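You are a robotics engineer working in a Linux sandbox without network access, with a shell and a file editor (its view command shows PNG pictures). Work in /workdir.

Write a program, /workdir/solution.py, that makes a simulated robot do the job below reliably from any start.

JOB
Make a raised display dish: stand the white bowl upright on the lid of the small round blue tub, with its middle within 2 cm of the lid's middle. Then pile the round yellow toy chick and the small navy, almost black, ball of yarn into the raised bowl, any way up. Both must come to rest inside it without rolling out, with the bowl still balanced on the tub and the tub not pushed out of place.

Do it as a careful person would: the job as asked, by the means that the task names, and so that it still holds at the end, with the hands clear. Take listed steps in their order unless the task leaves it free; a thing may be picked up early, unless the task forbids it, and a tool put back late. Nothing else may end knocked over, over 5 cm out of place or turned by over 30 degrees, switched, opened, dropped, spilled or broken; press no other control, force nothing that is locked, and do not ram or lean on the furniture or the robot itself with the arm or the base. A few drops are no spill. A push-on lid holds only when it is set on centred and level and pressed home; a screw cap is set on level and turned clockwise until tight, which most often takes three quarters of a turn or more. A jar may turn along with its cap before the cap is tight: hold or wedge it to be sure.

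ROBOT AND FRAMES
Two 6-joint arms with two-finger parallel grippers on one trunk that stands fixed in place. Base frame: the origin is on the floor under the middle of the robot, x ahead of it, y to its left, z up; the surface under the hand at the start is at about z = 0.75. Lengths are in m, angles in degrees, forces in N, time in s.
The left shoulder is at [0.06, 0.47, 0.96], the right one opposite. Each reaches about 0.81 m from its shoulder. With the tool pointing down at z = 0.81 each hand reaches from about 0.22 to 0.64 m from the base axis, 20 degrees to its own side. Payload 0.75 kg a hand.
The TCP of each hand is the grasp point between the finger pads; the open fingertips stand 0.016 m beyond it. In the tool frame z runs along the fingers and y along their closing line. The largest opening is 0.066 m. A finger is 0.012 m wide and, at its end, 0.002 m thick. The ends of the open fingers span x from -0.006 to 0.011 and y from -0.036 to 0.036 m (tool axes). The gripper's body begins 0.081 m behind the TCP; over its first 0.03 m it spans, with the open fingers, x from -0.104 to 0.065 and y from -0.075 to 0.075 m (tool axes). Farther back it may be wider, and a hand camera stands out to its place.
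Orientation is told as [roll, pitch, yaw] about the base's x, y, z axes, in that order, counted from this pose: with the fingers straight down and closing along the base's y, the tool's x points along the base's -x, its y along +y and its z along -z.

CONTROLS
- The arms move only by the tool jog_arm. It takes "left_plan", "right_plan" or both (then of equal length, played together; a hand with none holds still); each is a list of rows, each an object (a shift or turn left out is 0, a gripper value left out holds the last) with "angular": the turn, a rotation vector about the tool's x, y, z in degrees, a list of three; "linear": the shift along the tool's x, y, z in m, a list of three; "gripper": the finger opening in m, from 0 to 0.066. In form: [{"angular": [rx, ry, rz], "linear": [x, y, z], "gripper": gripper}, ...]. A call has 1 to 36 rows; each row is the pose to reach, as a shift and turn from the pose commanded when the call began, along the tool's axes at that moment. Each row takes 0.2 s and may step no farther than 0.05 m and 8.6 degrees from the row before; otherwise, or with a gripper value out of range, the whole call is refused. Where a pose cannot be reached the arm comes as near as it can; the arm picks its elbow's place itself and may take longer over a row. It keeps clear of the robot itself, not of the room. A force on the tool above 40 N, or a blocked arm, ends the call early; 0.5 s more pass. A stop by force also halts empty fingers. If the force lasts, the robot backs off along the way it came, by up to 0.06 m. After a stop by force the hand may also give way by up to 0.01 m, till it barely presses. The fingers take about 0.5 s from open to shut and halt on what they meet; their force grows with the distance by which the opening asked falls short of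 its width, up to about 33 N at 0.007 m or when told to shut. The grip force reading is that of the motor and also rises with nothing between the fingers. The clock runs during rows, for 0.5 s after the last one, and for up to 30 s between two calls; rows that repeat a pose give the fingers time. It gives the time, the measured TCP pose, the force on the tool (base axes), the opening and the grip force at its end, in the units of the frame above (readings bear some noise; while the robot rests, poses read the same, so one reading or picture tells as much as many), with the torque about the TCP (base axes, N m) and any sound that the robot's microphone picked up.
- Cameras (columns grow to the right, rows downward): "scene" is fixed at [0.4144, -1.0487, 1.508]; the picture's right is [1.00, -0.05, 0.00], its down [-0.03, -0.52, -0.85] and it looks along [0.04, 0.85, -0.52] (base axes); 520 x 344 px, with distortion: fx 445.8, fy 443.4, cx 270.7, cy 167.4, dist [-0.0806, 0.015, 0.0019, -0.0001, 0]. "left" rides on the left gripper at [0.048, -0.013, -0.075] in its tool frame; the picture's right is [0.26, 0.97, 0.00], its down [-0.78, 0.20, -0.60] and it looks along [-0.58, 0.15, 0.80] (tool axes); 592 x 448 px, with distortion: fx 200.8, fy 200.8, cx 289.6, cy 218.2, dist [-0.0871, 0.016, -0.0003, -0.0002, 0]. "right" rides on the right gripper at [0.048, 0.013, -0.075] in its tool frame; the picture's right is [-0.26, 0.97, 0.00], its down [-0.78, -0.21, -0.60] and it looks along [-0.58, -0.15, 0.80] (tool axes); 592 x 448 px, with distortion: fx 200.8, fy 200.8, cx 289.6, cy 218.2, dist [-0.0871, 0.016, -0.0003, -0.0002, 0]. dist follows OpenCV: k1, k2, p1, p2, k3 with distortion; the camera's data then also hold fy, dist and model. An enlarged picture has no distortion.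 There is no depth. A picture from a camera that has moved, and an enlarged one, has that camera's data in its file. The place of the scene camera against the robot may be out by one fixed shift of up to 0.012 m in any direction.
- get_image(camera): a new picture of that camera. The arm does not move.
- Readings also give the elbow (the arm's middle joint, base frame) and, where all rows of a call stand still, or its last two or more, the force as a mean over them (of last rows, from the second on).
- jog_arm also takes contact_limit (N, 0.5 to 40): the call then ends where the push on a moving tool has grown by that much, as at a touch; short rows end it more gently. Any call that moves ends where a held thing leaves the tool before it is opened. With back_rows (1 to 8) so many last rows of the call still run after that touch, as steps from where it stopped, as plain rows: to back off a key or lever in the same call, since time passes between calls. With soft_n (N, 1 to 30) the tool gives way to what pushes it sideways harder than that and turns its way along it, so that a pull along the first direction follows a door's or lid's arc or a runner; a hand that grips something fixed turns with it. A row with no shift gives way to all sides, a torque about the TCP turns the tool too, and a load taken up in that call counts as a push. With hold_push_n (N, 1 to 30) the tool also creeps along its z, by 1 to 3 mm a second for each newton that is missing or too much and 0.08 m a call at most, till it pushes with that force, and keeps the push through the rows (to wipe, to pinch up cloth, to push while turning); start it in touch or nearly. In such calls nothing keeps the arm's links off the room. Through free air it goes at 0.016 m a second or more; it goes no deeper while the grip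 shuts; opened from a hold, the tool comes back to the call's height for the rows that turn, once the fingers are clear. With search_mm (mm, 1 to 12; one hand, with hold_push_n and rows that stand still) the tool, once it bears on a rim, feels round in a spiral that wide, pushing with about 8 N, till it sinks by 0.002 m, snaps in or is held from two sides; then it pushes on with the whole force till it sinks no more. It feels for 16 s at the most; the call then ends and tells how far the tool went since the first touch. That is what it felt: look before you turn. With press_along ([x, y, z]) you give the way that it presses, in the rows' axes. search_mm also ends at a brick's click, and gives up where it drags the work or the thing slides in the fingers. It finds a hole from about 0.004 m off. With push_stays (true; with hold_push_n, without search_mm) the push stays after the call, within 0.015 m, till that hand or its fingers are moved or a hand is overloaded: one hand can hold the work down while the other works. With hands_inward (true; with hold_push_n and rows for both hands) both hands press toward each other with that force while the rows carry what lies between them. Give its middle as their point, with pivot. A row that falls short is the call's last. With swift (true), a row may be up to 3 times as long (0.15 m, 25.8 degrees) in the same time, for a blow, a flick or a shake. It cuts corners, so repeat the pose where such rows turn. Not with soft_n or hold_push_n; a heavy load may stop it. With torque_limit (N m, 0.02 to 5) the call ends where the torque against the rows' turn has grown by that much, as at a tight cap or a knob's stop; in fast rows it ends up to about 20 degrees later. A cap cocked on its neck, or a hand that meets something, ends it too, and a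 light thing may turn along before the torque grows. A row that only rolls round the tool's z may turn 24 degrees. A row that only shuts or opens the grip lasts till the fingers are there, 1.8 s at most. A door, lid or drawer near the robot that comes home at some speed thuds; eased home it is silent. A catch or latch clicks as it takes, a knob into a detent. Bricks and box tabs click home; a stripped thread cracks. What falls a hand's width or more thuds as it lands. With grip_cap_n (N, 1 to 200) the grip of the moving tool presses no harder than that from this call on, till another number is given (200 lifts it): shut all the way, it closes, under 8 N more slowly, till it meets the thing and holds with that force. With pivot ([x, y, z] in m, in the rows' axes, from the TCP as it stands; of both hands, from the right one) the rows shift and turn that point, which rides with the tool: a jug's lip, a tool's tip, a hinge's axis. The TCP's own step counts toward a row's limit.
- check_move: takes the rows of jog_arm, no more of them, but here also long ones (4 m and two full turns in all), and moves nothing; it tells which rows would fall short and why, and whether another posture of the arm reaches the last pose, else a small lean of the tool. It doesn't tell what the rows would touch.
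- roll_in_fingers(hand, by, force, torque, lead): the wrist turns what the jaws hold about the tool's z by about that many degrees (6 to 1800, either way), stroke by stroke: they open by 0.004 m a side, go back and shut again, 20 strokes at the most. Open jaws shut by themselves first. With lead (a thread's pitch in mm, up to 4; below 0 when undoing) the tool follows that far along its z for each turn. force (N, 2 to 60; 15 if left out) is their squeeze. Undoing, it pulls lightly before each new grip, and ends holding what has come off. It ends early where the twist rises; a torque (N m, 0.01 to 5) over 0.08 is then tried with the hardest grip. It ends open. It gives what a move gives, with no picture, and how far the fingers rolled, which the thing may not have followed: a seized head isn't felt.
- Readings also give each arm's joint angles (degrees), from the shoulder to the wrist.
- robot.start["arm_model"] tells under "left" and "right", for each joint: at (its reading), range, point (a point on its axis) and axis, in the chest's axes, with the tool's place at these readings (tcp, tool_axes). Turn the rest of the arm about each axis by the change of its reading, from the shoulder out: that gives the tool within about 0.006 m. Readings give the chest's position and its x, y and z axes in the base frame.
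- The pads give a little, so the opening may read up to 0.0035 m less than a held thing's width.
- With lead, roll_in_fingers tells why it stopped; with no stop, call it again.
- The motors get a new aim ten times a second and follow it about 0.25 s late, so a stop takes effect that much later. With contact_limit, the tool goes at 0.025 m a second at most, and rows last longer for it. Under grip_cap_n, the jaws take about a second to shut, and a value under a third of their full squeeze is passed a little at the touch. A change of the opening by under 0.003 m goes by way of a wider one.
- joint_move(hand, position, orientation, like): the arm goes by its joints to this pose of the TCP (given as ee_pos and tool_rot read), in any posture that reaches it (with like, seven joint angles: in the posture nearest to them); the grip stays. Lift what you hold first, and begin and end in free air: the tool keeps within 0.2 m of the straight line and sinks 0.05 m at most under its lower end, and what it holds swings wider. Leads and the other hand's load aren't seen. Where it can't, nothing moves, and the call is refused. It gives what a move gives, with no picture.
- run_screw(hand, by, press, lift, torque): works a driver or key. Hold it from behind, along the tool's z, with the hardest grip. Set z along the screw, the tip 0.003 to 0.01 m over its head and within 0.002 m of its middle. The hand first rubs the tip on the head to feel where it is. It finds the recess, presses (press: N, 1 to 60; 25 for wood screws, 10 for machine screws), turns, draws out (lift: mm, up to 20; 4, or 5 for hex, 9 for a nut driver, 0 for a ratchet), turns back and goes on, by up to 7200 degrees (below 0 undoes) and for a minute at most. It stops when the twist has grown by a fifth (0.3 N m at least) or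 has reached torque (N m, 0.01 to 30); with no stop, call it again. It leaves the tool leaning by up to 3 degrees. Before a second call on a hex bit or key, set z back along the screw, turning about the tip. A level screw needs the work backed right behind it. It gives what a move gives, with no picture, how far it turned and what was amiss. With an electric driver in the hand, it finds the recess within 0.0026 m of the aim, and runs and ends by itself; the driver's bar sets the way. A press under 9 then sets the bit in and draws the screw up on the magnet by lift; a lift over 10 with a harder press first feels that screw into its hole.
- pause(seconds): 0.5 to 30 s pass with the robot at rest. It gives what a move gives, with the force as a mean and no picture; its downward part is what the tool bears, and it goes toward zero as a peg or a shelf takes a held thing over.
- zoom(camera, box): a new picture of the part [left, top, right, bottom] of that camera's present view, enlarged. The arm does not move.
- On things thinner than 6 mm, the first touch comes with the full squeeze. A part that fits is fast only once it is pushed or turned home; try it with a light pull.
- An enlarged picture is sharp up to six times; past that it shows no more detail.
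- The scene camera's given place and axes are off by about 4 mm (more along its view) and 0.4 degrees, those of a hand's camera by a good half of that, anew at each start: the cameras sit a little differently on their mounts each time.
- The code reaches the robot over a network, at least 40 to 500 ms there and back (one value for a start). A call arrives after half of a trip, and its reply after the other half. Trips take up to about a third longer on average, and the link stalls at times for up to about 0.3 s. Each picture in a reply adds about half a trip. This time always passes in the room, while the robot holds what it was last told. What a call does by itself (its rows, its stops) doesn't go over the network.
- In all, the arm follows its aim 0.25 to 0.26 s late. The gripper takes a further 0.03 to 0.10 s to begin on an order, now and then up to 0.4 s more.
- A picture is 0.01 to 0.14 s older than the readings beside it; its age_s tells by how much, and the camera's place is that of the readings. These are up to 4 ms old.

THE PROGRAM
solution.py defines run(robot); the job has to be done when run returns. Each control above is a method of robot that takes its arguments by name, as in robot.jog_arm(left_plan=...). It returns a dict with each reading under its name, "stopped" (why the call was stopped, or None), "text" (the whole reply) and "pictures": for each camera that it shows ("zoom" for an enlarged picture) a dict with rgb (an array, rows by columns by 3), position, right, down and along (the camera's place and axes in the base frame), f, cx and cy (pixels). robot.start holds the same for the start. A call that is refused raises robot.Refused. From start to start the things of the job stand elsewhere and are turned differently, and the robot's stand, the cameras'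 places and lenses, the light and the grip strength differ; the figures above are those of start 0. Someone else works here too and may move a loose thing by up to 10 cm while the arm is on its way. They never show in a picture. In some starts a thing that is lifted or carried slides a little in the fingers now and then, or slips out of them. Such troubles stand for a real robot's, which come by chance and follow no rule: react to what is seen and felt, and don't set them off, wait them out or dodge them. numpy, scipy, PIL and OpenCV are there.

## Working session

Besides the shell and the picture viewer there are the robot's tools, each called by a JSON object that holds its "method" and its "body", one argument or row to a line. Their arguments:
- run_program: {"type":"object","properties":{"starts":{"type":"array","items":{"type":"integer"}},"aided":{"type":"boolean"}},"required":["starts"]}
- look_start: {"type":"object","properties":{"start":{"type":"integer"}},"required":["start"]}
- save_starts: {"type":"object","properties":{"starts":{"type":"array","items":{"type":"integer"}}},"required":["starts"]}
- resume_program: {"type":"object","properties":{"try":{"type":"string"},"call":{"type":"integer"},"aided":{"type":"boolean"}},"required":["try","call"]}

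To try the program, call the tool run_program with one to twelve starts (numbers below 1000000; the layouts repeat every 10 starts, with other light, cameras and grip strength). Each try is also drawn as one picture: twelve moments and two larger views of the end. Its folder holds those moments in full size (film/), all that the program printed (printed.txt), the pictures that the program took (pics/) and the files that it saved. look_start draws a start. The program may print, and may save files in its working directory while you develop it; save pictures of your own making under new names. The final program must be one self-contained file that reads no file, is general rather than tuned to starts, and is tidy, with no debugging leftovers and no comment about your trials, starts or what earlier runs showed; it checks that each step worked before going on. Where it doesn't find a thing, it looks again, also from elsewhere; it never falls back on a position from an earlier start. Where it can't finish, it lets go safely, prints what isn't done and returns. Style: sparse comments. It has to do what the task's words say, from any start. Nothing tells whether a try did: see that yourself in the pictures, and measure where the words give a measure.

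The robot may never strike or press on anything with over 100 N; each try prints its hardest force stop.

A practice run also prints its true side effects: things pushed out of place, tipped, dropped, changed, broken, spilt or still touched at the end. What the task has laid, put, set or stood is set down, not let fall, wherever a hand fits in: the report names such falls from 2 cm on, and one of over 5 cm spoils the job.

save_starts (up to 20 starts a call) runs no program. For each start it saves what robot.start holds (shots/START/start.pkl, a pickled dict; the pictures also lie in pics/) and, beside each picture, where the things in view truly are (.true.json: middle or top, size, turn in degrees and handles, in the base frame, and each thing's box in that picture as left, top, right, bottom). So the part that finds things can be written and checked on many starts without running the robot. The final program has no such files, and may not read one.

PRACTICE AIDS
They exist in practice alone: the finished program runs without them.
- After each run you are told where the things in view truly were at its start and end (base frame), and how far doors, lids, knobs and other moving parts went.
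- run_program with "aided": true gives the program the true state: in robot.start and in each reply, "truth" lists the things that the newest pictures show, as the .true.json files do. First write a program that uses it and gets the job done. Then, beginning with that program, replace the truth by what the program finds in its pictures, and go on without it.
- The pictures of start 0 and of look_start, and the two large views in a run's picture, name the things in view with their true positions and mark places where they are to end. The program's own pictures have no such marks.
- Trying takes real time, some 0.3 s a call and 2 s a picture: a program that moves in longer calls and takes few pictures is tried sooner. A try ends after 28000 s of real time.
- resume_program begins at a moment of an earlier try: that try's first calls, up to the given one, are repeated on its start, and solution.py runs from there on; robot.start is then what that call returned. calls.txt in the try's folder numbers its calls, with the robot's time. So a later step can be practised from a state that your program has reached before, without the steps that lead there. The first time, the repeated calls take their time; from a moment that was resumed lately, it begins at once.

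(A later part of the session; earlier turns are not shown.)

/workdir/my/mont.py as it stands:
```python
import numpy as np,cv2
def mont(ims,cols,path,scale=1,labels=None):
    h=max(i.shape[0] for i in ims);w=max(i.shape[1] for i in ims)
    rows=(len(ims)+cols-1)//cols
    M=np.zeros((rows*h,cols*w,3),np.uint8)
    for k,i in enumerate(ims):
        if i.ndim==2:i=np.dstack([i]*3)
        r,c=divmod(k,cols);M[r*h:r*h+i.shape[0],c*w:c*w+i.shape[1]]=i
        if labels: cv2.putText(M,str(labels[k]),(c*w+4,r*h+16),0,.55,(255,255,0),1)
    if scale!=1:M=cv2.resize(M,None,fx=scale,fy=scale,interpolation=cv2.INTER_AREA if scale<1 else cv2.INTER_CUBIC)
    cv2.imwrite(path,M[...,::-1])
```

View /workdir/my/a.png

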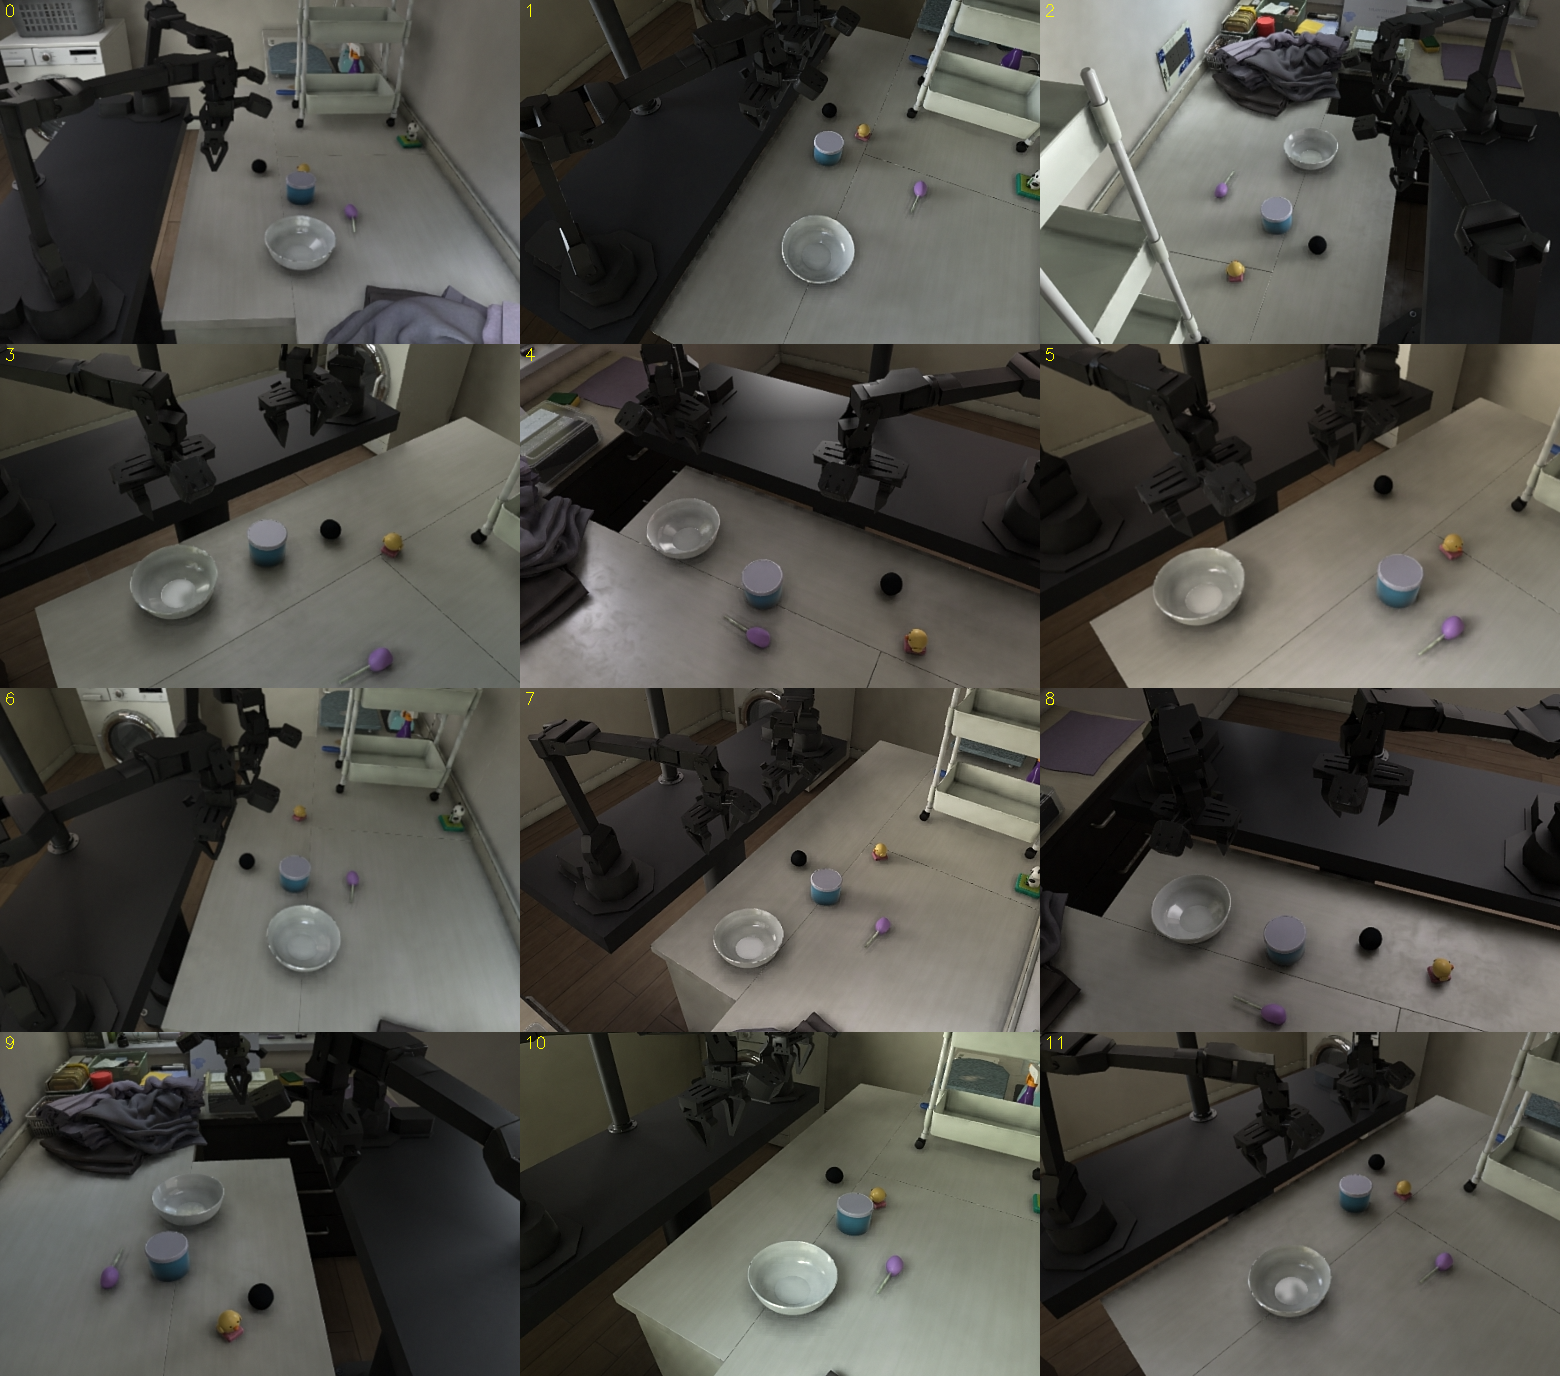

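View /workdir/my/b.png

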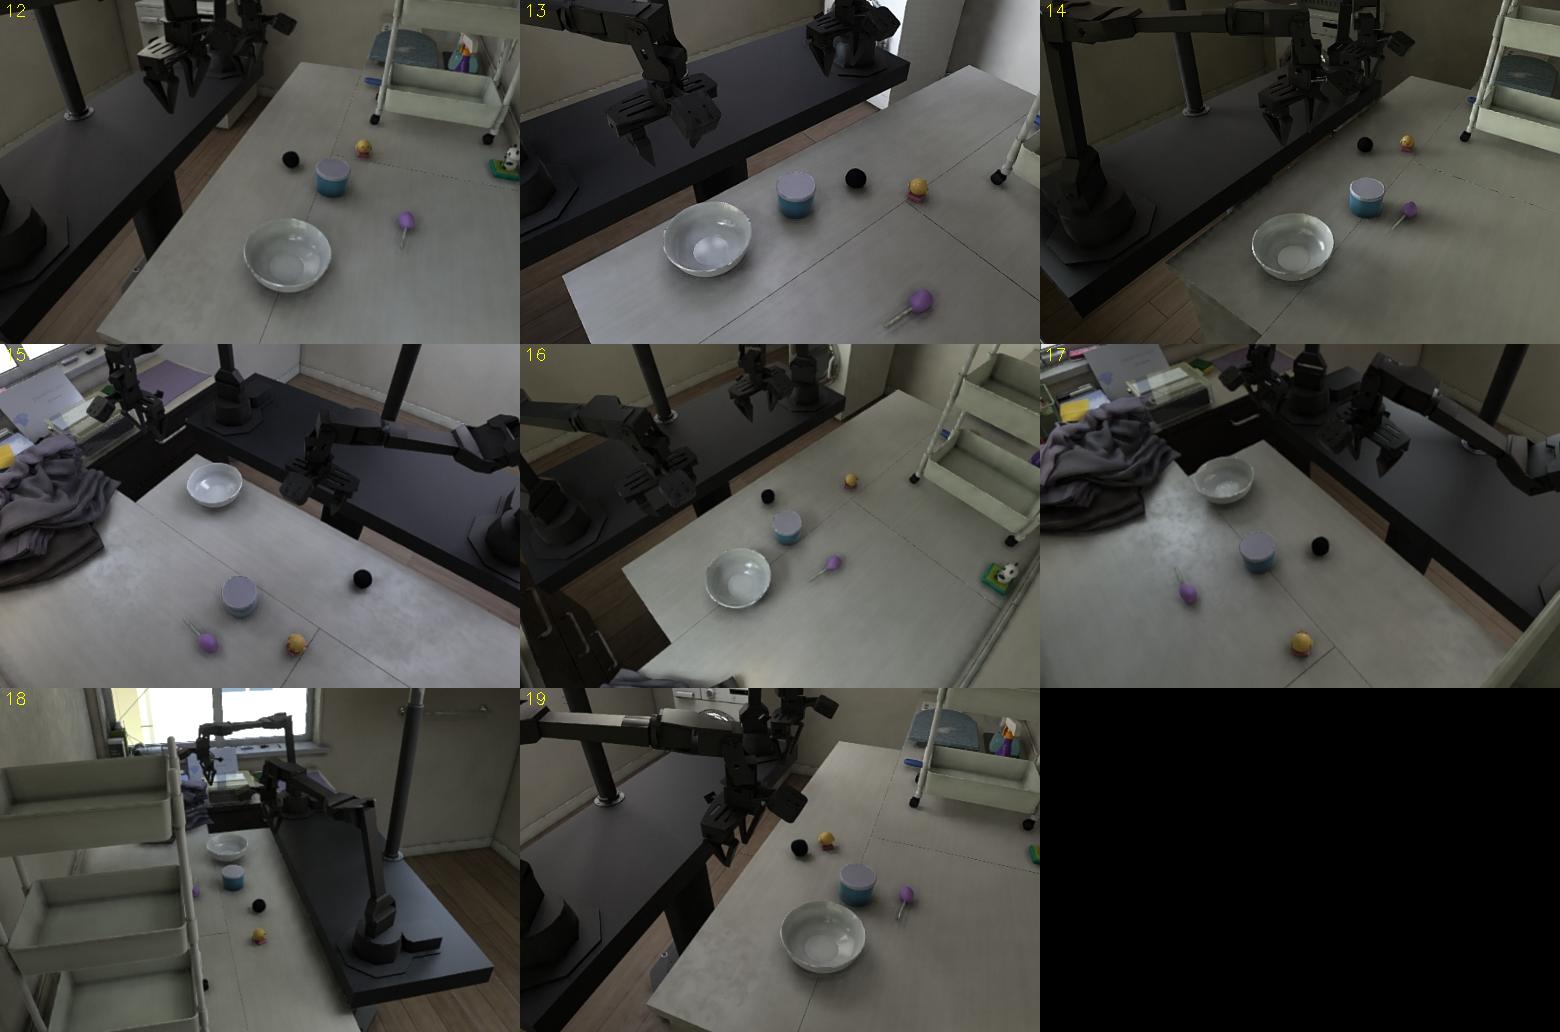

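View /workdir/my/a.png

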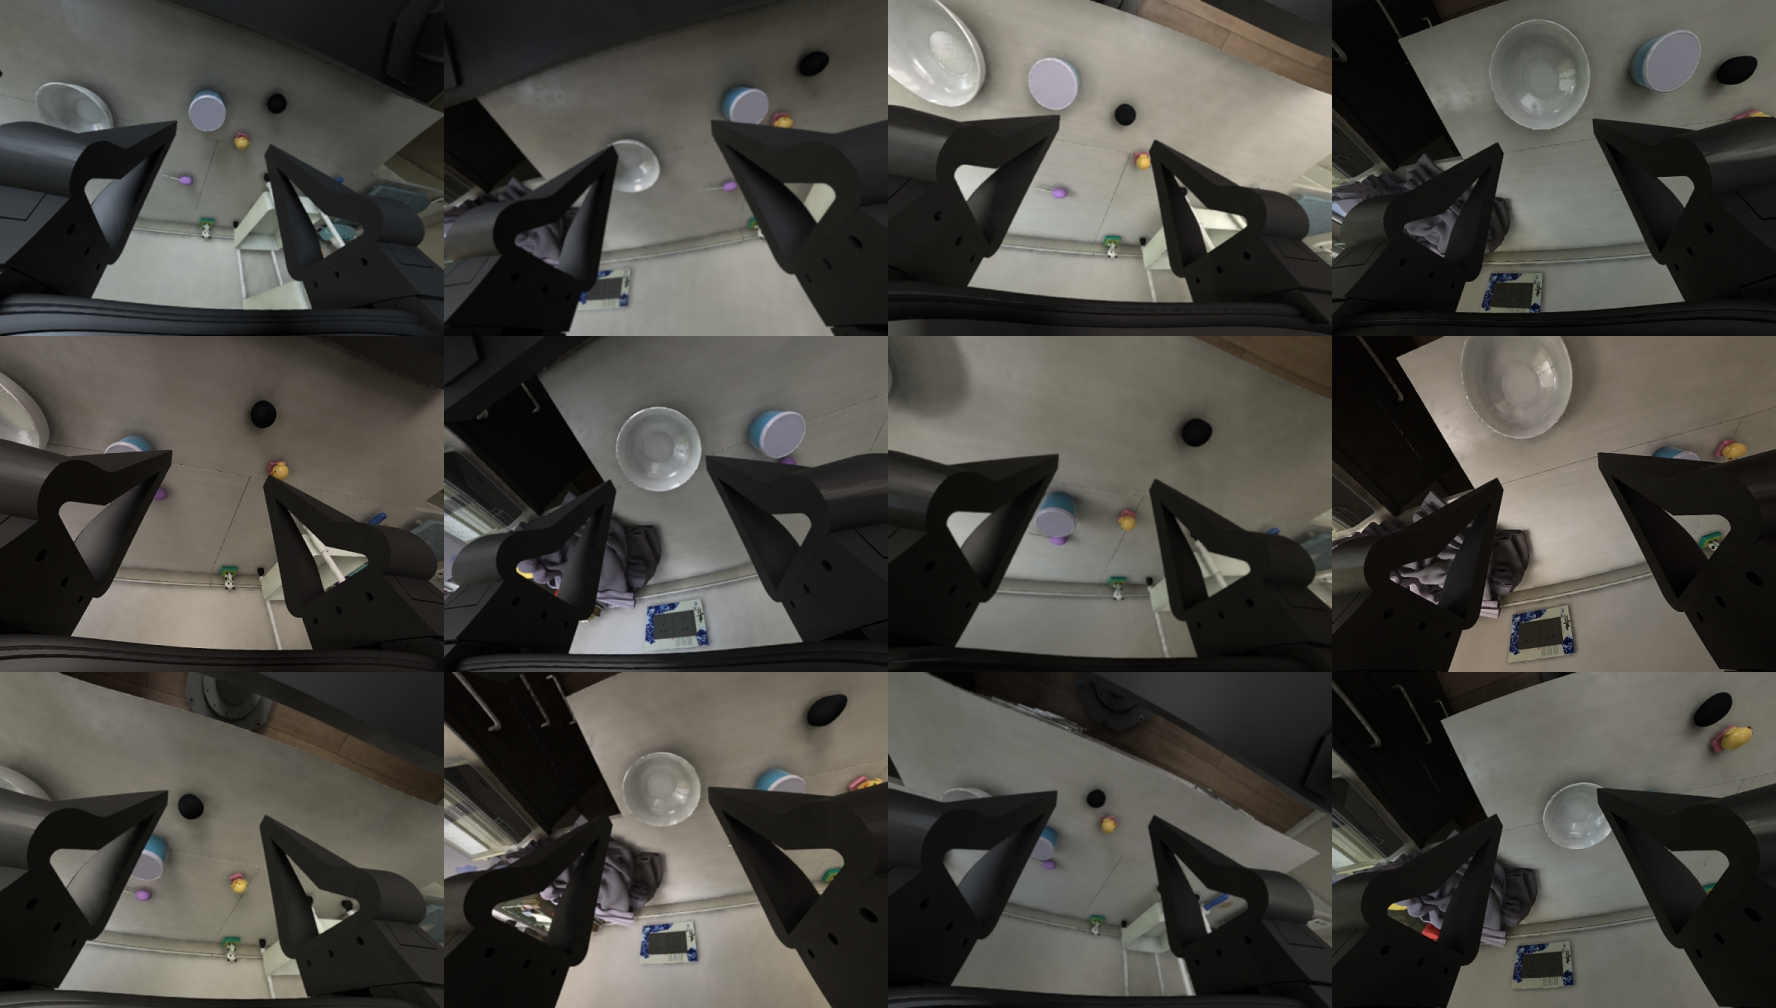

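```bash
cd /workdir; cat > my/base0.py <<'E'
import pickle, time
import numpy as np, cv2
from scipy.spatial.transform import Rotation as Rot
R0=np.diag([-1.,1,-1])
def rpy(r): return Rot.from_euler('xyz',r,degrees=True).as_matrix()@R0
def to_rpy(R): return Rot.from_matrix(R@R0).as_euler('xyz',degrees=True)
def rv(R): return Rot.from_matrix(R).as_rotvec(degrees=True)
def ex(v): return Rot.from_rotvec(v,degrees=True).as_matrix()
np.set_printoptions(precision=4,suppress=True,linewidth=160)
def project(c,P):
    d=np.atleast_2d(P)-c['position']
    z=d@c['along'];x=d@c['right']/z;y=d@c['down']/z
    k=c.get('dist')
    if k is not None:
        r=x*x+y*y;g=1+k[0]*r+k[1]*r*r
        x,y=x*g+2*k[2]*x*y+k[3]*(r+2*x*x),y*g+k[2]*(r+2*y*y)+2*k[3]*x*y
    return np.stack([c['f']*x+c['cx'],c.get('fy',c['f'])*y+c['cy']],1)
class X:
    def __init__(s,robot):
        s.r=robot;s.last=robot.start;s.log=[]
        s.cmd={h:s.pose(h) for h in('left','right')}
        s.truth={};s.note('start',robot.start)
    def note(s,tag,res):
        s.log.append((tag,res))
        if 'left_ee_pos' in res:s.last=res
        t=res.get('truth') or []
        if isinstance(t,dict):
            t=t.get('things') or [x for v in t.values() for x in (v['things'] if isinstance(v,dict) else v)]
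        for x in t:s.truth[x['name']]=x
        return res
    def pose(s,h): return np.array(s.last[h+'_ee_pos']),rpy(s.last[h+'_tool_rot'])
    def move(s,h,p=None,R=None,g=None,v=.03,w=7,hold=0,tag='',**kw):
        p0,Rc=s.cmd[h]
        p=p0 if p is None else np.array(p,float);R=Rc if R is None else R
        d=Rc.T@(p-p0);a=rv(Rc.T@R)
        n=max(1,int(np.ceil(max(np.linalg.norm(d)/v,np.linalg.norm(a)/w))))
        rows=[{'linear':(d*k/n).tolist(),'angular':(a*k/n).tolist()} for k in list(range(1,n+1))+[n]*hold]
        if g is not None:
            for r in rows:r['gripper']=g
        t=time.time()
        res=s.note('move '+tag,s.r.jog_arm(**{h+'_plan':rows},**kw))
        s.cmd[h]=(p,R);q,Q=s.pose(h)
        print(tag,h,'t',res['clock'],'cmd',p,'err',(q-p)*1000,'rot',rv(Q@R.T).round(1),'F',res[h+'_ft_force'],'M',res[h+'_moment'],'w',res[h+'_width'],res[h+'_grasp_force'],res['stopped'],list(res.get('pictures',{})))
        return res
    def img(s,c,tag=''): return s.note('img '+c+' '+tag,s.r.get_image(camera=c))
    def zoom(s,c,box,tag=''): return s.note('zoom '+c+' '+tag,s.r.zoom(camera=c,box=[int(b) for b in box]))
    def szoom(s,P,half,tag=''):
        c=s.r.start['pictures']['scene'];u=project(c,P)[0]
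        r=half*c['f']/((np.array(P)-c['position'])@c['along'])
        return s.zoom('scene',[max(0,u[0]-r),max(0,u[1]-r),min(520,u[0]+r),min(344,u[1]+r)],tag)
    def save(s): pickle.dump(s.log,open('log.pkl','wb'))
E
cat > my/e1.py <<'E'
def run(robot):
    x=X(robot)
    try:
        print(type(robot.start['truth']),str(robot.start['truth'])[:300])
        B=np.array(x.truth['white bowl']['centre'])
        r=x.szoom(B,.11,'bowl');print(r['text'],{k:(v if k!='rgb' else v.shape) for k,v in r['pictures']['zoom'].items()})
        for n in('blue tub','yellow toy chick','navy yarn ball'):
            x.szoom(x.truth[n]['centre'],.07,n)
        r=x.move('right',B+[.03,0,.2],rpy([0,0,0]));print(r['text'])
        x.img('right')
        x.move('right',B+[-.02,-.1,.14],rpy([30,0,0]));x.img('right')
        x.szoom(x.pose('right')[0],.12,'hand')
        x.move('right',B+[-.02,-.1,.10]);x.img('right')
        x.move('right',B+[-.02,-.1,.14],g=0);x.img('right')
        x.szoom(x.pose('right')[0],.12,'hand')
        C=np.array(x.truth['yellow toy chick']['centre'])
        x.move('left',C+[0,0,.2],rpy([0,0,0]));x.img('left')
        x.move('left',C+[0,0,.08],rpy([0,0,0]));x.img('left')
        x.szoom(x.pose('left')[0],.12,'hand')
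        for d in ([.003,0,0],[.003,0,0],[.003,0,0],[-.003,0,0],[-.003,0,0],[-.003,0,0],[0,.003,0],[0,.003,0],[0,.003,0],[0,-.003,0],[0,-.003,0],[0,-.003,0],[0,0,.003],[0,0,.003],[0,0,.003],[0,0,.003],[0,0,-.003],[0,0,-.003],[0,0,-.003],[0,0,-.003]):
            x.move('left',x.cmd['left'][0]+d)
    finally: x.save()
E
cat my/base0.py my/e1.py > solution.py
```

```text
(no output)
```

{"method": "run_program", "body": {
  "starts": [3],
  "aided": true
}}

```text
start 3: the program ran to its end; ended at 33 s after 39 calls; force stops 0; side effects: none; picture: runs/002_start3/film.png
truly, at the start (base frame, m): white bowl middle [0.353, -0.207, 0.781], turned 81.0 degrees; blue tub lid middle [0.36, 0.005, 0.814], turned -12.0 degrees; yellow toy chick middle [0.507, 0.243, 0.774], turned -162.0 degrees; navy yarn ball middle [0.395, 0.156, 0.772], turned -32.0 degrees; blue tub middle [0.36, 0.005, 0.78], turned -12.0 degrees; purple toy tulip middle [0.69, -0.003, 0.767], turned -86.0 degrees
truly, at the end (base frame, m): white bowl middle [0.353, -0.207, 0.781], turned 81.0 degrees; blue tub lid middle [0.36, 0.005, 0.814], turned -12.0 degrees; yellow toy chick middle [0.507, 0.243, 0.774], turned -162.0 degrees; navy yarn ball middle [0.395, 0.156, 0.772], turned -32.0 degrees; trolley castor middle [0.607, 0.433, 0.778], turned to 0.0 degrees (shut 0.0, open 360.0); trolley wheel middle [0.602, 0.433, 0.765], turned to 0.0 degrees (shut 0.0, open 360.0); blue tub middle [0.36, 0.005, 0.78], turned -12.0 degrees; purple toy tulip middle [0.69, -0.003, 0.767], turned -86.0 degrees; trolley wheel middle [0.602, 0.617, 0.765], turned to 0.0 degrees (shut 0.0, open 360.0)
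truly, parts that move: trolley castor turns from 0 (shut) to 360 (open) degrees: 0 at the start, 0 to 0 on the way, 0 at the end; trolley wheel turns from 0 (shut) to 360 (open) degrees: 0 at the start, 0 to 0 on the way, 0 at the end; trolley castor turns from 0 (shut) to 360 (open) degrees: 0 at the start, 0 to 0 on the way, 0 at the end; trolley wheel turns from 0 (shut) to 360 (open) degrees: 0 at the start, 0 to 0 on the way, 0 at the end; trolley castor turns from 0 (shut) to 360 (open) degrees: 0 at the start, 0 to 0 on the way, 0 at the end
7] M [-0.09, -0.4, 0.0] w 0.0658 0.0 None []
 left t 18.0 cmd [0.513 0.243 0.854] err [ 0.7 -1.4  2.2] rot [-0.5  0.   0. ] F [8.8, -4.7, 3.8] M [0.27, 0.31, -0.02] w 0.0658 0.1 None []
 left t 18.9 cmd [0.51  0.243 0.854] err [ 0.7 -0.5 -1.7] rot [-0.3  0.4 -0.1] F [12.8, -5.7, 1.7] M [0.25, 0.29, -0.09] w 0.0658 0.0 None []
 left t 19.9 cmd [0.507 0.243 0.854] err [ 0.2  0.4 -6.6] rot [-0.1  0.8 -0.1] F [15.7, -6.5, -0.8] M [0.19, 0.33, -0.06] w 0.0658 0.0 None []
 left t 20.9 cmd [0.507 0.246 0.854] err [-1.7 -1.9 -8.6] rot [ 0.   1.1 -0.1] F [17.0, -9.1, -1.9] M [0.26, 0.32, 0.0] w 0.0658 0.1 None []
 left t 21.8 cmd [0.507 0.249 0.854] err [ -2.3  -1.7 -10.9] rot [ 0.1  1.3 -0. ] F [19.4, -8.7, -2.5] M [0.23, 0.37, -0.02] w 0.0658 0.0 None []
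 left t 22.7 cmd [0.507 0.252 0.854] err [ -2.9  -1.3 -13.4] rot [ 0.2  1.6 -0. ] F [20.9, -10.1, -3.2] M [0.2, 0.31, 0.03] w 0.0658 0.1 None []
 left t 23.7 cmd [0.507 0.249 0.854] err [ -3.2   1.4 -13.2] rot [ 0.2  1.6 -0.1] F [3.4, -0.9, -6.0] M [-0.03, -0.2, -0.05] w 0.0658 0.0 None []
 left t 24.6 cmd [0.507 0.246 0.854] err [ -4.3   2.1 -12.8] rot [ 0.2  1.6 -0.1] F [-6.1, 4.1, -6.2] M [-0.1, -0.39, -0.07] w 0.0658 0.0 None []
 left t 25.6 cmd [0.507 0.243 0.854] err [ -4.    1.8 -10.9] rot [ 0.1  1.3 -0.1] F [-7.9, 4.0, -6.4] M [-0.15, -0.4, -0.05] w 0.0658 0.2 None []
 left t 26.5 cmd [0.507 0.243 0.857] err [ -4.4   1.6 -12.6] rot [ 0.2  1.5 -0.1] F [-5.9, 3.8, -6.5] M [-0.14, -0.38, -0.05] w 0.0658 0.1 None []
 left t 27.5 cmd [0.507 0.243 0.86 ] err [ -4.6   1.8 -14.5] rot [ 0.3  1.7 -0.1] F [-4.7, 2.7, -8.4] M [-0.13, -0.38, -0.03] w 0.0658 0.0 None []
 left t 28.4 cmd [0.507 0.243 0.863] err [ -4.7   1.7 -16.1] rot [ 0.3  1.8 -0.1] F [-1.7, 1.2, -7.4] M [-0.12, -0.42, -0.04] w 0.0658 0.1 None []
 left t 29.4 cmd [0.507 0.243 0.866] err [ -5.3   2.  -17.9] rot [ 0.5  2.  -0.1] F [-1.1, 1.4, -8.9] M [-0.12, -0.38, -0.08] w 0.0658 0.1 None []
 left t 30.3 cmd [0.507 0.243 0.863] err [ -4.9   1.6 -14. ] rot [ 0.4  2.  -0.1] F [4.9, -1.9, -5.8] M [0.2, 0.31, -0.04] w 0.0658 0.0 None []
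 left t 31.2 cmd [0.507 0.243 0.86 ] err [ -3.8   0.9 -10.8] rot [ 0.3  1.6 -0.1] F [4.8, -2.6, -3.5] M [0.18, 0.37, -0.04] w 0.0658 0.0 None []
 left t 32.2 cmd [0.507 0.243 0.857] err [-2.4  0.1 -7.5] rot [ 0.   1.2 -0.1] F [7.7, -4.2, -1.8] M [0.2, 0.33, -0.05] w 0.0658 0.1 None []
 left t 33.1 cmd [0.507 0.243 0.854] err [-0.8 -0.7 -4.6] rot [-0.2  0.7 -0.1] F [14.4, -6.2, 0.4] M [0.2, 0.32, -0.02] w 0.0658 0.0 None []
```

```bash
cd /workdir; ls -R runs/002_start3 | head -70; cat runs/002_start3/printed.txt | head -70; head -20 runs/002_start3/calls.txt | cut -c1-200
```

```text
runs/002_start3:
calls.txt
film
film.png
log.pkl
pics
printed.txt
solution.py

runs/002_start3/film:
00_0s.png
01_5s.png
02_5s.png
03_12s.png
04_12s.png
05_17s.png
06_17s.png
07_23s.png
08_23s.png
09_28s.png
10_28s.png
11_33s.png

runs/002_start3/pics:
000_left.json
000_left.png
000_right.json
000_right.png
000_scene.json
000_scene.png
001_zoom.json
001_zoom.png
002_zoom.json
002_zoom.png
003_zoom.json
003_zoom.png
004_zoom.json
004_zoom.png
006_right.json
006_right.png
008_right.json
008_right.png
009_zoom.json
009_zoom.png
012_right.json
012_right.png
014_right.json
014_right.png
015_zoom.json
015_zoom.png
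018_left.json
018_left.png
020_left.json
020_left.png
021_zoom.json
021_zoom.png
<class 'list'> [{'name': 'white bowl', 'centre': [0.353, -0.207, 0.781], 'size': [0.17, 0.166, 0.061], 'yaw': 81.0, 'tilt': 0, 'foot_top_z': [0.75, 0.811]}, {'name': 'blue tub lid', 'centre': [0.36, 0.005, 0.814], 'size': [0.086, 0.086, 0.008], 'yaw': -12.0, 'tilt': 0, 'foot_top_z': [0.81, 0.818]}, {'name': 'yello
3.02 times; it has an f, cx and cy of its own {'position': array([ 0.8547, -0.3202,  1.4425]), 'right': array([0.5529, 0.8333, 0.    ]), 'down': array([ 0.571 , -0.3788, -0.7283]), 'along': array([-0.6069,  0.4027, -0.6852]), 'f': 1238.5, 'cx': 546.9, 'cy': -62.8, 'age_s': 0.029, 'rgb': (347, 520, 3)}
 right t 2.5 cmd [ 0.383 -0.207  0.981] err [ 0.2  2.3 -8.1] rot [-0.9  1.2 -0.3] F [14.2, 13.6, 2.4] M [-0.21, 0.29, -0.07] w 0.0662 0.0 None []
clock: 2.5
left_ee_pos: [0.3439, 0.0836, 1.0265]
left_tool_rot: [0.6, 0.5, -0.1]
left_ft_force: [3.4, -4.3, 2.4]
left_moment: [0.24, 0.22, 0.03]
left_width: 0.0658
left_grasp_force: 0.1
left_joint angles: [53.6, 25.5, 0.0, 60.5, 0.1, 94.8, 53.5]
left_elbow: [0.1708, 0.3245, 1.2067]
right_ee_pos: [0.3832, -0.2047, 0.9729]
right_tool_rot: [-0.9, 1.2, -0.3]
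right_ft_force: [14.2, 13.6, 2.4]
right_moment: [-0.21, 0.29, -0.07]
right_width: 0.0662
right_grasp_force: 0.0
right_joint angles: [39.3, 14.0, 0.0, 88.3, 0.1, 79.2, 39.5]
right_elbow: [0.1641, -0.3856, 1.2368]
right joints allow a turn about the tool's z of: [130.0, -210.0]
chest position: [-0.0001, -0.0002, 0.96]
chest axes: [[1.0, 0.0, 0.0], [0.0, 1.0, 0.0], [0.0, 0.0, 1.0]]
 right t 4.5 cmd [ 0.333 -0.307  0.921] err [ 0.5  2.7 -2.5] rot [-0.4  0.8  0.6] F [13.5, 3.0, -2.2] M [-0.01, 0.37, 0.26] w 0.0662 0.1 None []
 right t 6.4 cmd [ 0.333 -0.307  0.881] err [1.8 2.1 8.1] rot [ 0.7 -1.   0.1] F [2.2, 0.9, 7.2] M [0.03, 0.32, 0.23] w 0.0662 0.1 None []
 right t 8.4 cmd [ 0.333 -0.307  0.921] err [-2.8  0.5 -6.9] rot [-0.   1.3 -0. ] F [1.6, 1.5, -10.7] M [0.06, -0.35, -0.29] w 0.0 25.9 None []
 left t 11.6 cmd [0.507 0.243 0.974] err [-4.3 -0.7  3.5] rot [-0.1  0.5  0.1] F [-19.4, 9.2, -4.8] M [0.17, 0.21, 0.05] w 0.0658 0.0 None []
 left t 13.5 cmd [0.507 0.243 0.854] err [ 1.  -3.2  8.9] rot [-0.8 -0.5 -0. ] F [4.2, -2.5, 5.4] M [0.21, 0.26, 0.01] w 0.0658 0.0 None []
 left t 15.2 cmd [0.51  0.243 0.854] err [-1.9 -1.7  3.5] rot [-0.6 -0.1 -0. ] F [-20.4, 8.8, -0.7] M [-0.07, -0.35, 0.01] w 0.0658 0.0 None []
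 left t 16.1 cmd [0.513 0.243 0.854] err [-1.8 -1.1  3.2] rot [-0.6 -0.1 -0. ] F [-18.8, 8.5, -1.2] M [-0.1, -0.39, 0.0] w 0.0658 0.1 None []
 left t 17.1 cmd [0.516 0.243 0.854] err [-2.3 -2.2  2.6] rot [-0.6 -0.1 -0. ] F [-19.4, 9.1, -0.7] M [-0.09, -0.4, 0.0] w 0.0658 0.0 None []
 left t 18.0 cmd [0.513 0.243 0.854] err [ 0.7 -1.4  2.2] rot [-0.5  0.   0. ] F [8.8, -4.7, 3.8] M [0.27, 0.31, -0.02] w 0.0658 0.1 None []
 left t 18.9 cmd [0.51  0.243 0.854] err [ 0.7 -0.5 -1.7] rot [-0.3  0.4 -0.1] F [12.8, -5.7, 1.7] M [0.25, 0.29, -0.09] w 0.0658 0.0 None []
 left t 19.9 cmd [0.507 0.243 0.854] err [ 0.2  0.4 -6.6] rot [-0.1  0.8 -0.1] F [15.7, -6.5, -0.8] M [0.19, 0.33, -0.06] w 0.0658 0.0 None []
 left t 20.9 cmd [0.507 0.246 0.854] err [-1.7 -1.9 -8.6] rot [ 0.   1.1 -0.1] F [17.0, -9.1, -1.9] M [0.26, 0.32, 0.0] w 0.0658 0.1 None []
 left t 21.8 cmd [0.507 0.249 0.854] err [ -2.3  -1.7 -10.9] rot [ 0.1  1.3 -0. ] F [19.4, -8.7, -2.5] M [0.23, 0.37, -0.02] w 0.0658 0.0 None []
 left t 22.7 cmd [0.507 0.252 0.854] err [ -2.9  -1.3 -13.4] rot [ 0.2  1.6 -0. ] F [20.9, -10.1, -3.2] M [0.2, 0.31, 0.03] w 0.0658 0.1 None []
 left t 23.7 cmd [0.507 0.249 0.854] err [ -3.2   1.4 -13.2] rot [ 0.2  1.6 -0.1] F [3.4, -0.9, -6.0] M [-0.03, -0.2, -0.05] w 0.0658 0.0 None []
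 left t 24.6 cmd [0.507 0.246 0.854] err [ -4.3   2.1 -12.8] rot [ 0.2  1.6 -0.1] F [-6.1, 4.1, -6.2] M [-0.1, -0.39, -0.07] w 0.0658 0.0 None []
 left t 25.6 cmd [0.507 0.243 0.854] err [ -4.    1.8 -10.9] rot [ 0.1  1.3 -0.1] F [-7.9, 4.0, -6.4] M [-0.15, -0.4, -0.05] w 0.0658 0.2 None []
 left t 26.5 cmd [0.507 0.243 0.857] err [ -4.4   1.6 -12.6] rot [ 0.2  1.5 -0.1] F [-5.9, 3.8, -6.5] M [-0.14, -0.38, -0.05] w 0.0658 0.1 None []
 left t 27.5 cmd [0.507 0.243 0.86 ] err [ -4.6   1.8 -14.5] rot [ 0.3  1.7 -0.1] F [-4.7, 2.7, -8.4] M [-0.13, -0.38, -0.03] w 0.0658 0.0 None []
 left t 28.4 cmd [0.507 0.243 0.863] err [ -4.7   1.7 -16.1] rot [ 0.3  1.8 -0.1] F [-1.7, 1.2, -7.4] M [-0.12, -0.42, -0.04] w 0.0658 0.1 None []
 left t 29.4 cmd [0.507 0.243 0.866] err [ -5.3   2.  -17.9] rot [ 0.5  2.  -0.1] F [-1.1, 1.4, -8.9] M [-0.12, -0.38, -0.08] w 0.0658 0.1 None []
 left t 30.3 cmd [0.507 0.243 0.863] err [ -4.9   1.6 -14. ] rot [ 0.4  2.  -0.1] F [4.9, -1.9, -5.8] M [0.2, 0.31, -0.04] w 0.0658 0.0 None []
 left t 31.2 cmd [0.507 0.243 0.86 ] err [ -3.8   0.9 -10.8] rot [ 0.3  1.6 -0.1] F [4.8, -2.6, -3.5] M [0.18, 0.37, -0.04] w 0.0658 0.0 None []
 left t 32.2 cmd [0.507 0.243 0.857] err [-2.4  0.1 -7.5] rot [ 0.   1.2 -0.1] F [7.7, -4.2, -1.8] M [0.2, 0.33, -0.05] w 0.0658 0.1 None []
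 left t 33.1 cmd [0.507 0.243 0.854] err [-0.8 -0.7 -4.6] rot [-0.2  0.7 -0.1] F [14.4, -6.2, 0.4] M [0.2, 0.32, -0.02] w 0.0658 0.0 None []
1 0.2 s zoom
2 0.5 s zoom
3 0.8 s zoom
4 1.2 s zoom
5 2.5 s jog_arm
6 2.7 s get_image
7 4.5 s jog_arm
8 4.8 s get_image
9 5.1 s zoom
10 6.4 s jog_arm
11 6.6 s get_image
12 8.4 s jog_arm
13 8.6 s get_image
14 9.2 s zoom
15 11.6 s jog_arm
16 11.8 s get_image
17 13.5 s jog_arm
18 13.8 s get_image
19 14.1 s zoom
20 15.2 s jog_arm
```

```bash
cd /workdir; cat > my/m.py <<'E'
import sys,glob
sys.path.insert(0,'/workdir/my')
from mont import *
out,cols,scale=sys.argv[1],int(sys.argv[2]),float(sys.argv[3])
fs=sys.argv[4:]
mont([cv2.imread(f)[...,::-1] for f in fs],cols,out,scale,[f.split('/')[-1][:-4] for f in fs])
E
python3 my/m.py my/a.png 3 0.9 runs/002_start3/pics/0{01,02,03,04,06,08,09,12,14,15,20,21}*.png
```

```text
(no output)
```

View /workdir/my/a.png

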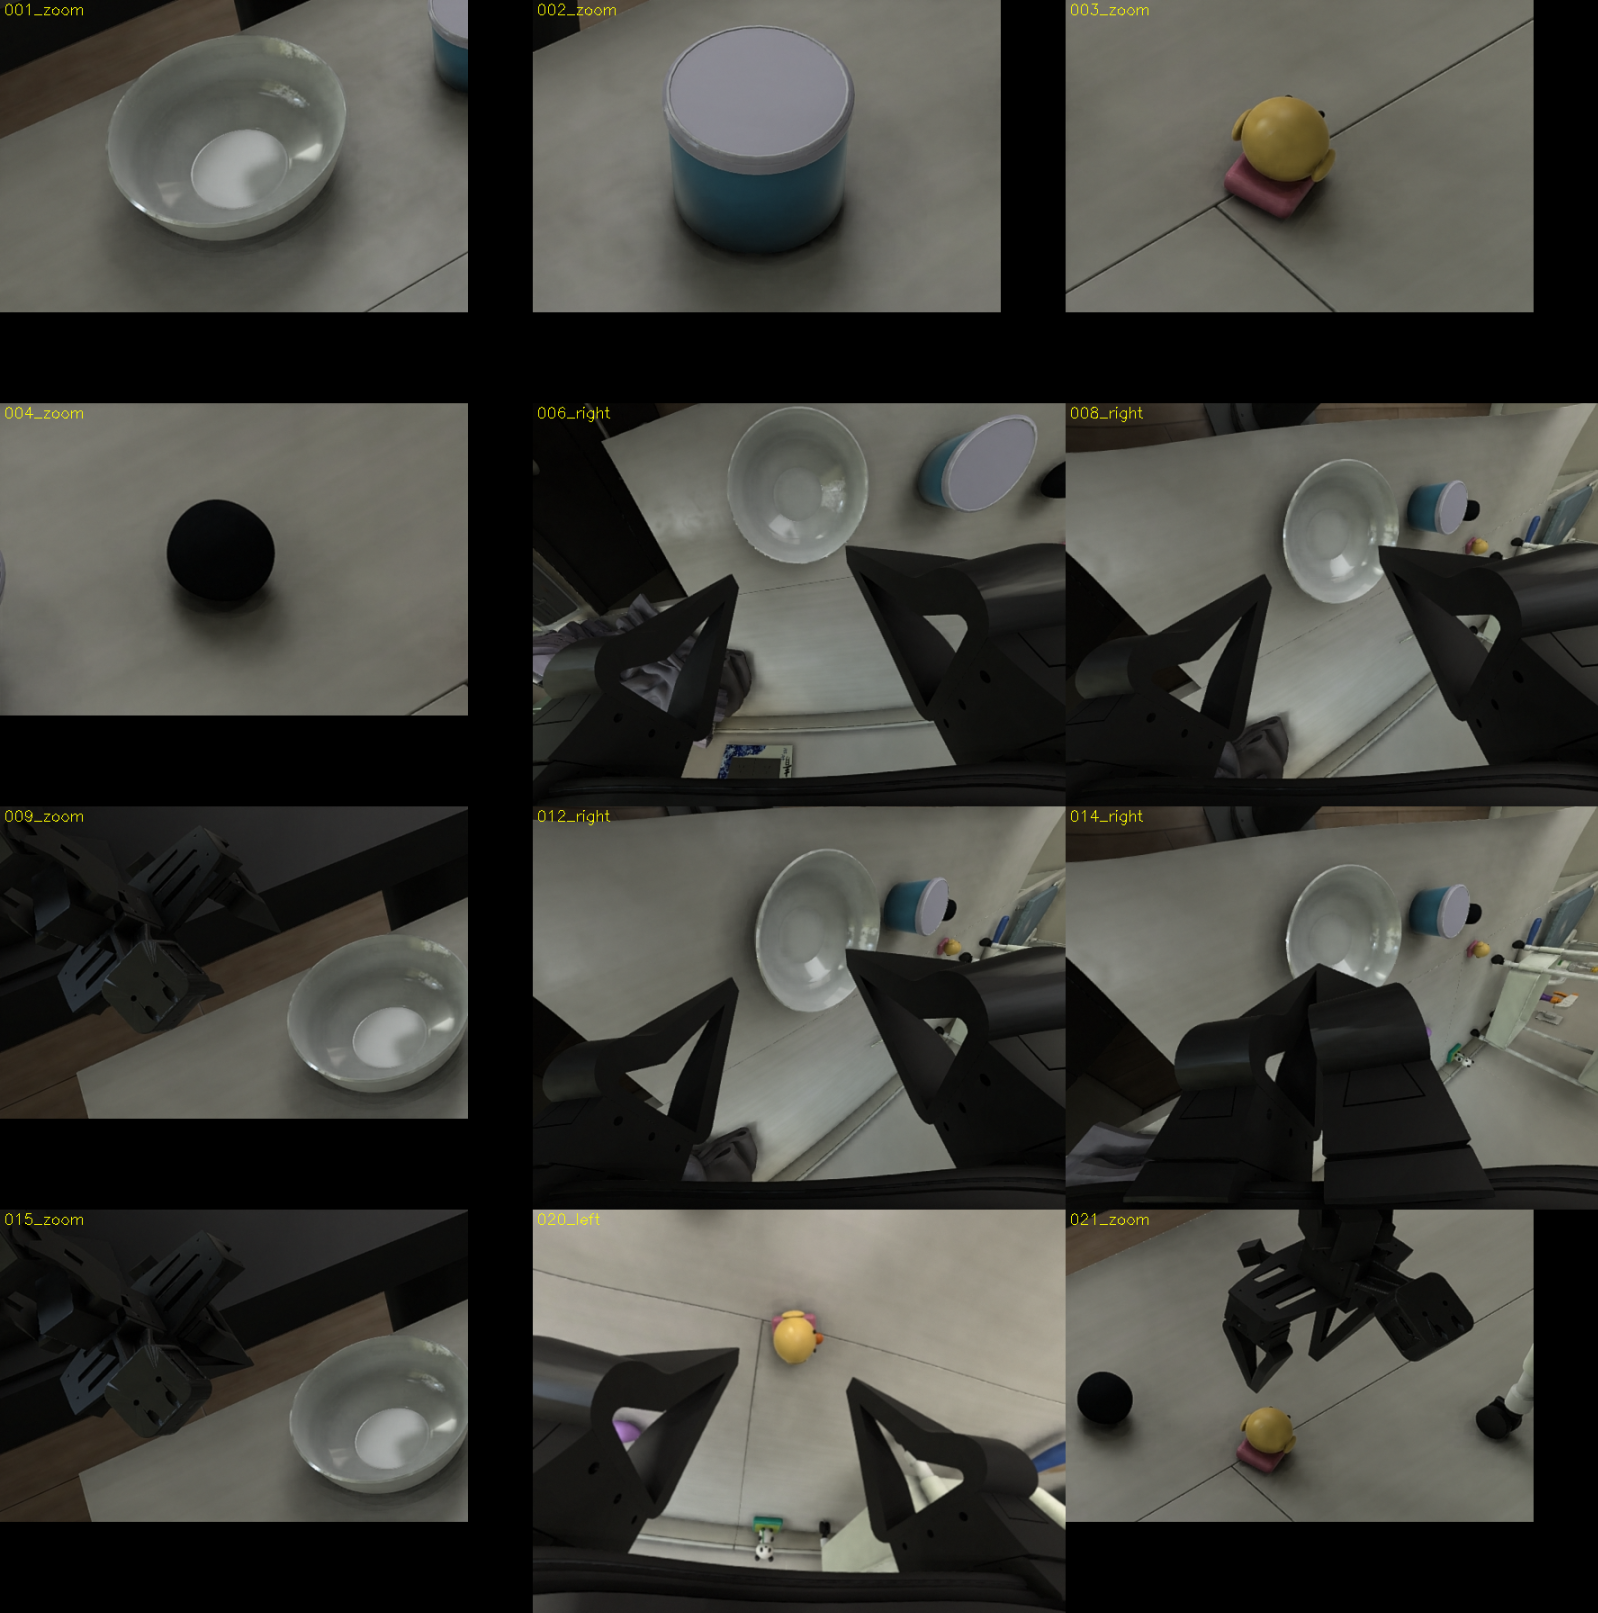

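```bash
cd /workdir; cat > my/kin.py <<'E'
import numpy as np
from scipy.spatial.transform import Rotation as Rot
J=[0,1,3,4,5,6]
class Kin:
    def __init__(s,start,h):
        m=start['arm_model'][h]
        A=np.array(start['chest axes']).T;o=np.array(start['chest position'])
        s.at=np.array(m['at'])[J];s.rng=np.array(m['range'])[J]
        s.pt=np.array(m['point'])[J]@A.T+o;s.ax=np.array(m['axis'])[J]@A.T
        s.ax/=np.linalg.norm(s.ax,axis=1)[:,None]
        s.tcp=A@m['tcp']+o;s.R=Rot.from_matrix(A@np.array(m['tool_axes']).T).as_matrix()
    def fk(s,q,jac=False):
        R=np.eye(3);t=np.zeros(3);P=[];W=[]
        Ms=Rot.from_rotvec(s.ax*np.radians(q-s.at)[:,None]).as_matrix()
        for M,p,a in zip(Ms,s.pt,s.ax):
            P.append(R@p+t);W.append(R@a)
            t=t+R@(p-M@p);R=R@M
        p=R@s.tcp+t
        if not jac:return p,R@s.R
        W=np.array(W)
        return p,R@s.R,np.vstack([np.cross(W,p-np.array(P)).T,W.T])*np.pi/180
    def ik(s,p,R,q):
        q=np.array(q,float)
        for i in range(50):
            a,B,Jm=s.fk(q,True)
            e=np.r_[p-a,Rot.from_matrix(R@B.T).as_rotvec()]
            if np.abs(e).max()<1e-6:break
            d=np.linalg.solve(Jm.T@Jm+1e-9*np.eye(6),Jm.T@e)
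            q+=d*min(1,15/np.abs(d).max())
        return q
E
cat > my/a1.py <<'E'
import sys;sys.path.insert(0,'my')
from base0 import *;from kin import *
import re
L=pickle.load(open('runs/002_start3/log.pkl','rb'))
st=L[0][1];K={h:Kin(st,h) for h in('left','right')}
lines=[l for l in open('runs/002_start3/printed.txt') if ' cmd ' in l]
mv=[r for t,r in L if t.startswith('move')]
for i,(l,r) in enumerate(zip(lines,mv)):
    h=l.split()[0];p=np.array([float(v) for v in re.search(r'cmd \[(.*?)\]',l).group(1).split()])
    R=rpy([30,0,0] if i in(1,2,3) else [0,0,0])
    q=np.array(r[h+'_joint angles'])[J]
    qc=K[h].ik(p,R,q);a,B=K[h].fk(q)
    qm=K[h].ik(np.array(r[h+'_ee_pos']),rpy(r[h+'_tool_rot']),q)
    print(h,qm.round(2),(qm-qc).round(2),((a-r[h+'_ee_pos'])*1000).round(1))
E
python3 my/a1.py
```

```text
right [39.35 14.04 88.28  0.1  79.21 39.57] [ 0.19  1.61 -0.7   0.07  0.6   0.47] [ 0.2 -0.3  0.2]
right [ 13.65  -3.92 128.73  36.37  54.72  -8.18] [ 0.59  1.05 -0.78 -0.5   0.42  0.55] [-0.1 -0.2  0.2]
right [ 13.1   -0.71 132.51  41.68  48.01 -15.87] [ 0.05 -1.18 -0.28  0.34  0.48 -0.06] [-0.4 -0.1  0.1]
right [ 13.1   -3.9  129.92  37.3   54.22  -9.01] [ 0.05  1.06  0.4   0.43 -0.08 -0.28] [0.3 0.  0.6]
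left [27.05 29.5  63.27  0.34 87.67 27.1 ] [ 0.17 -0.55  0.24  0.32  0.7   0.25] [ 0.2 -0.8 -0.5]
left [26.96 35.09 76.13  0.55 68.01 26.72] [ 0.08 -0.77 -0.44  0.52  0.4  -0.12] [ 0.1 -0.2  0. ]
left [26.81 35.68 76.17  0.55 67.83 26.56] [ 0.08 -0.69  0.53  0.53 -0.2  -0.12] [ 0.   0.2 -0.3]
left [26.59 36.19 75.32  0.55 68.18 26.34] [ 0.01 -0.7   0.62  0.53 -0.27 -0.19] [ 0.3 -0.1 -0. ]
left [26.57 36.76 74.4   0.55 68.52 26.33] [ 0.14 -0.65  0.66  0.53 -0.36 -0.05] [-0.4  0.1 -0.3]
left [26.51 36.81 74.39  0.5  68.62 26.28] [-0.07 -0.08 -0.31  0.48  0.17 -0.24] [ 0.   0.1 -0.3]
left [26.57 36.82 75.18  0.5  68.27 26.24] [-0.16  0.45 -0.46  0.48  0.24 -0.44] [ 0.  -0.3 -0.3]
left [26.65 36.83 76.17  0.5  67.71 26.32] [-0.23  0.97 -0.39  0.48  0.09 -0.51] [ 0.1 -0.5 -0.3]
left [26.66 36.82 76.61  0.55 67.59 26.31] [ 0.09  1.22 -0.42  0.53  0.19 -0.22] [-0.2 -0.1 -0.6]
left [26.37 36.79 77.15  0.55 67.31 26.11] [ 0.1   1.44 -0.33  0.53  0.1  -0.11] [-0.1 -0.1  0.1]
left [26.03 36.82 77.62  0.59 67.13 25.75] [ 0.07  1.72 -0.32  0.57  0.12 -0.16] [-0.4 -0.1 -0.2]
left [26.08 36.78 77.65  0.59 67.13 25.7 ] [-0.19  1.43  0.17  0.57 -0.07 -0.52] [-0.1  0.2 -0.4]
left [26.37 36.75 77.62  0.6  67.19 25.99] [-0.21  1.15  0.59  0.57 -0.22 -0.54] [ 0.1 -0.3  0.6]
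left [26.71 36.71 77.29  0.56 67.25 26.35] [-0.17  0.85  0.72  0.53 -0.37 -0.49] [-0.2  0.   0.1]
left [26.75 36.7  77.04  0.56 67.73 26.39] [-0.13  1.08  0.67  0.53 -0.32 -0.45] [-0.5 -0.4 -0.3]
left [26.74 36.71 76.8   0.55 68.18 26.38] [-0.14  1.32  0.64  0.53 -0.3  -0.45] [-0.5 -0.5 -0.4]
left [26.74 36.65 76.63  0.6  68.51 26.36] [-0.15  1.48  0.67  0.58 -0.41 -0.47] [ 0.  -0.6  0.5]
left [26.77 36.6  76.47  0.5  68.98 26.43] [-0.11  1.66  0.73  0.48 -0.37 -0.4 ] [-0.5 -0.4 -0.1]
left [26.76 36.6  76.28  0.6  69.13 26.39] [-0.13  1.43  0.32  0.58  0.21 -0.45] [-0.2 -0.3 -0.1]
left [26.81 36.56 76.3   0.51 68.74 26.47] [-0.08  1.17  0.13  0.48  0.26 -0.36] [-0.  -0.2 -0.3]
left [26.78 36.51 76.32  0.6  68.28 26.41] [-0.1   0.89 -0.05  0.58  0.24 -0.42] [-0.2 -0.1 -0.7]
left [26.8  36.5  76.35  0.55 67.72 26.45] [-0.08  0.65 -0.22  0.53  0.11 -0.39] [ 0.3 -0.3  0.3]
```

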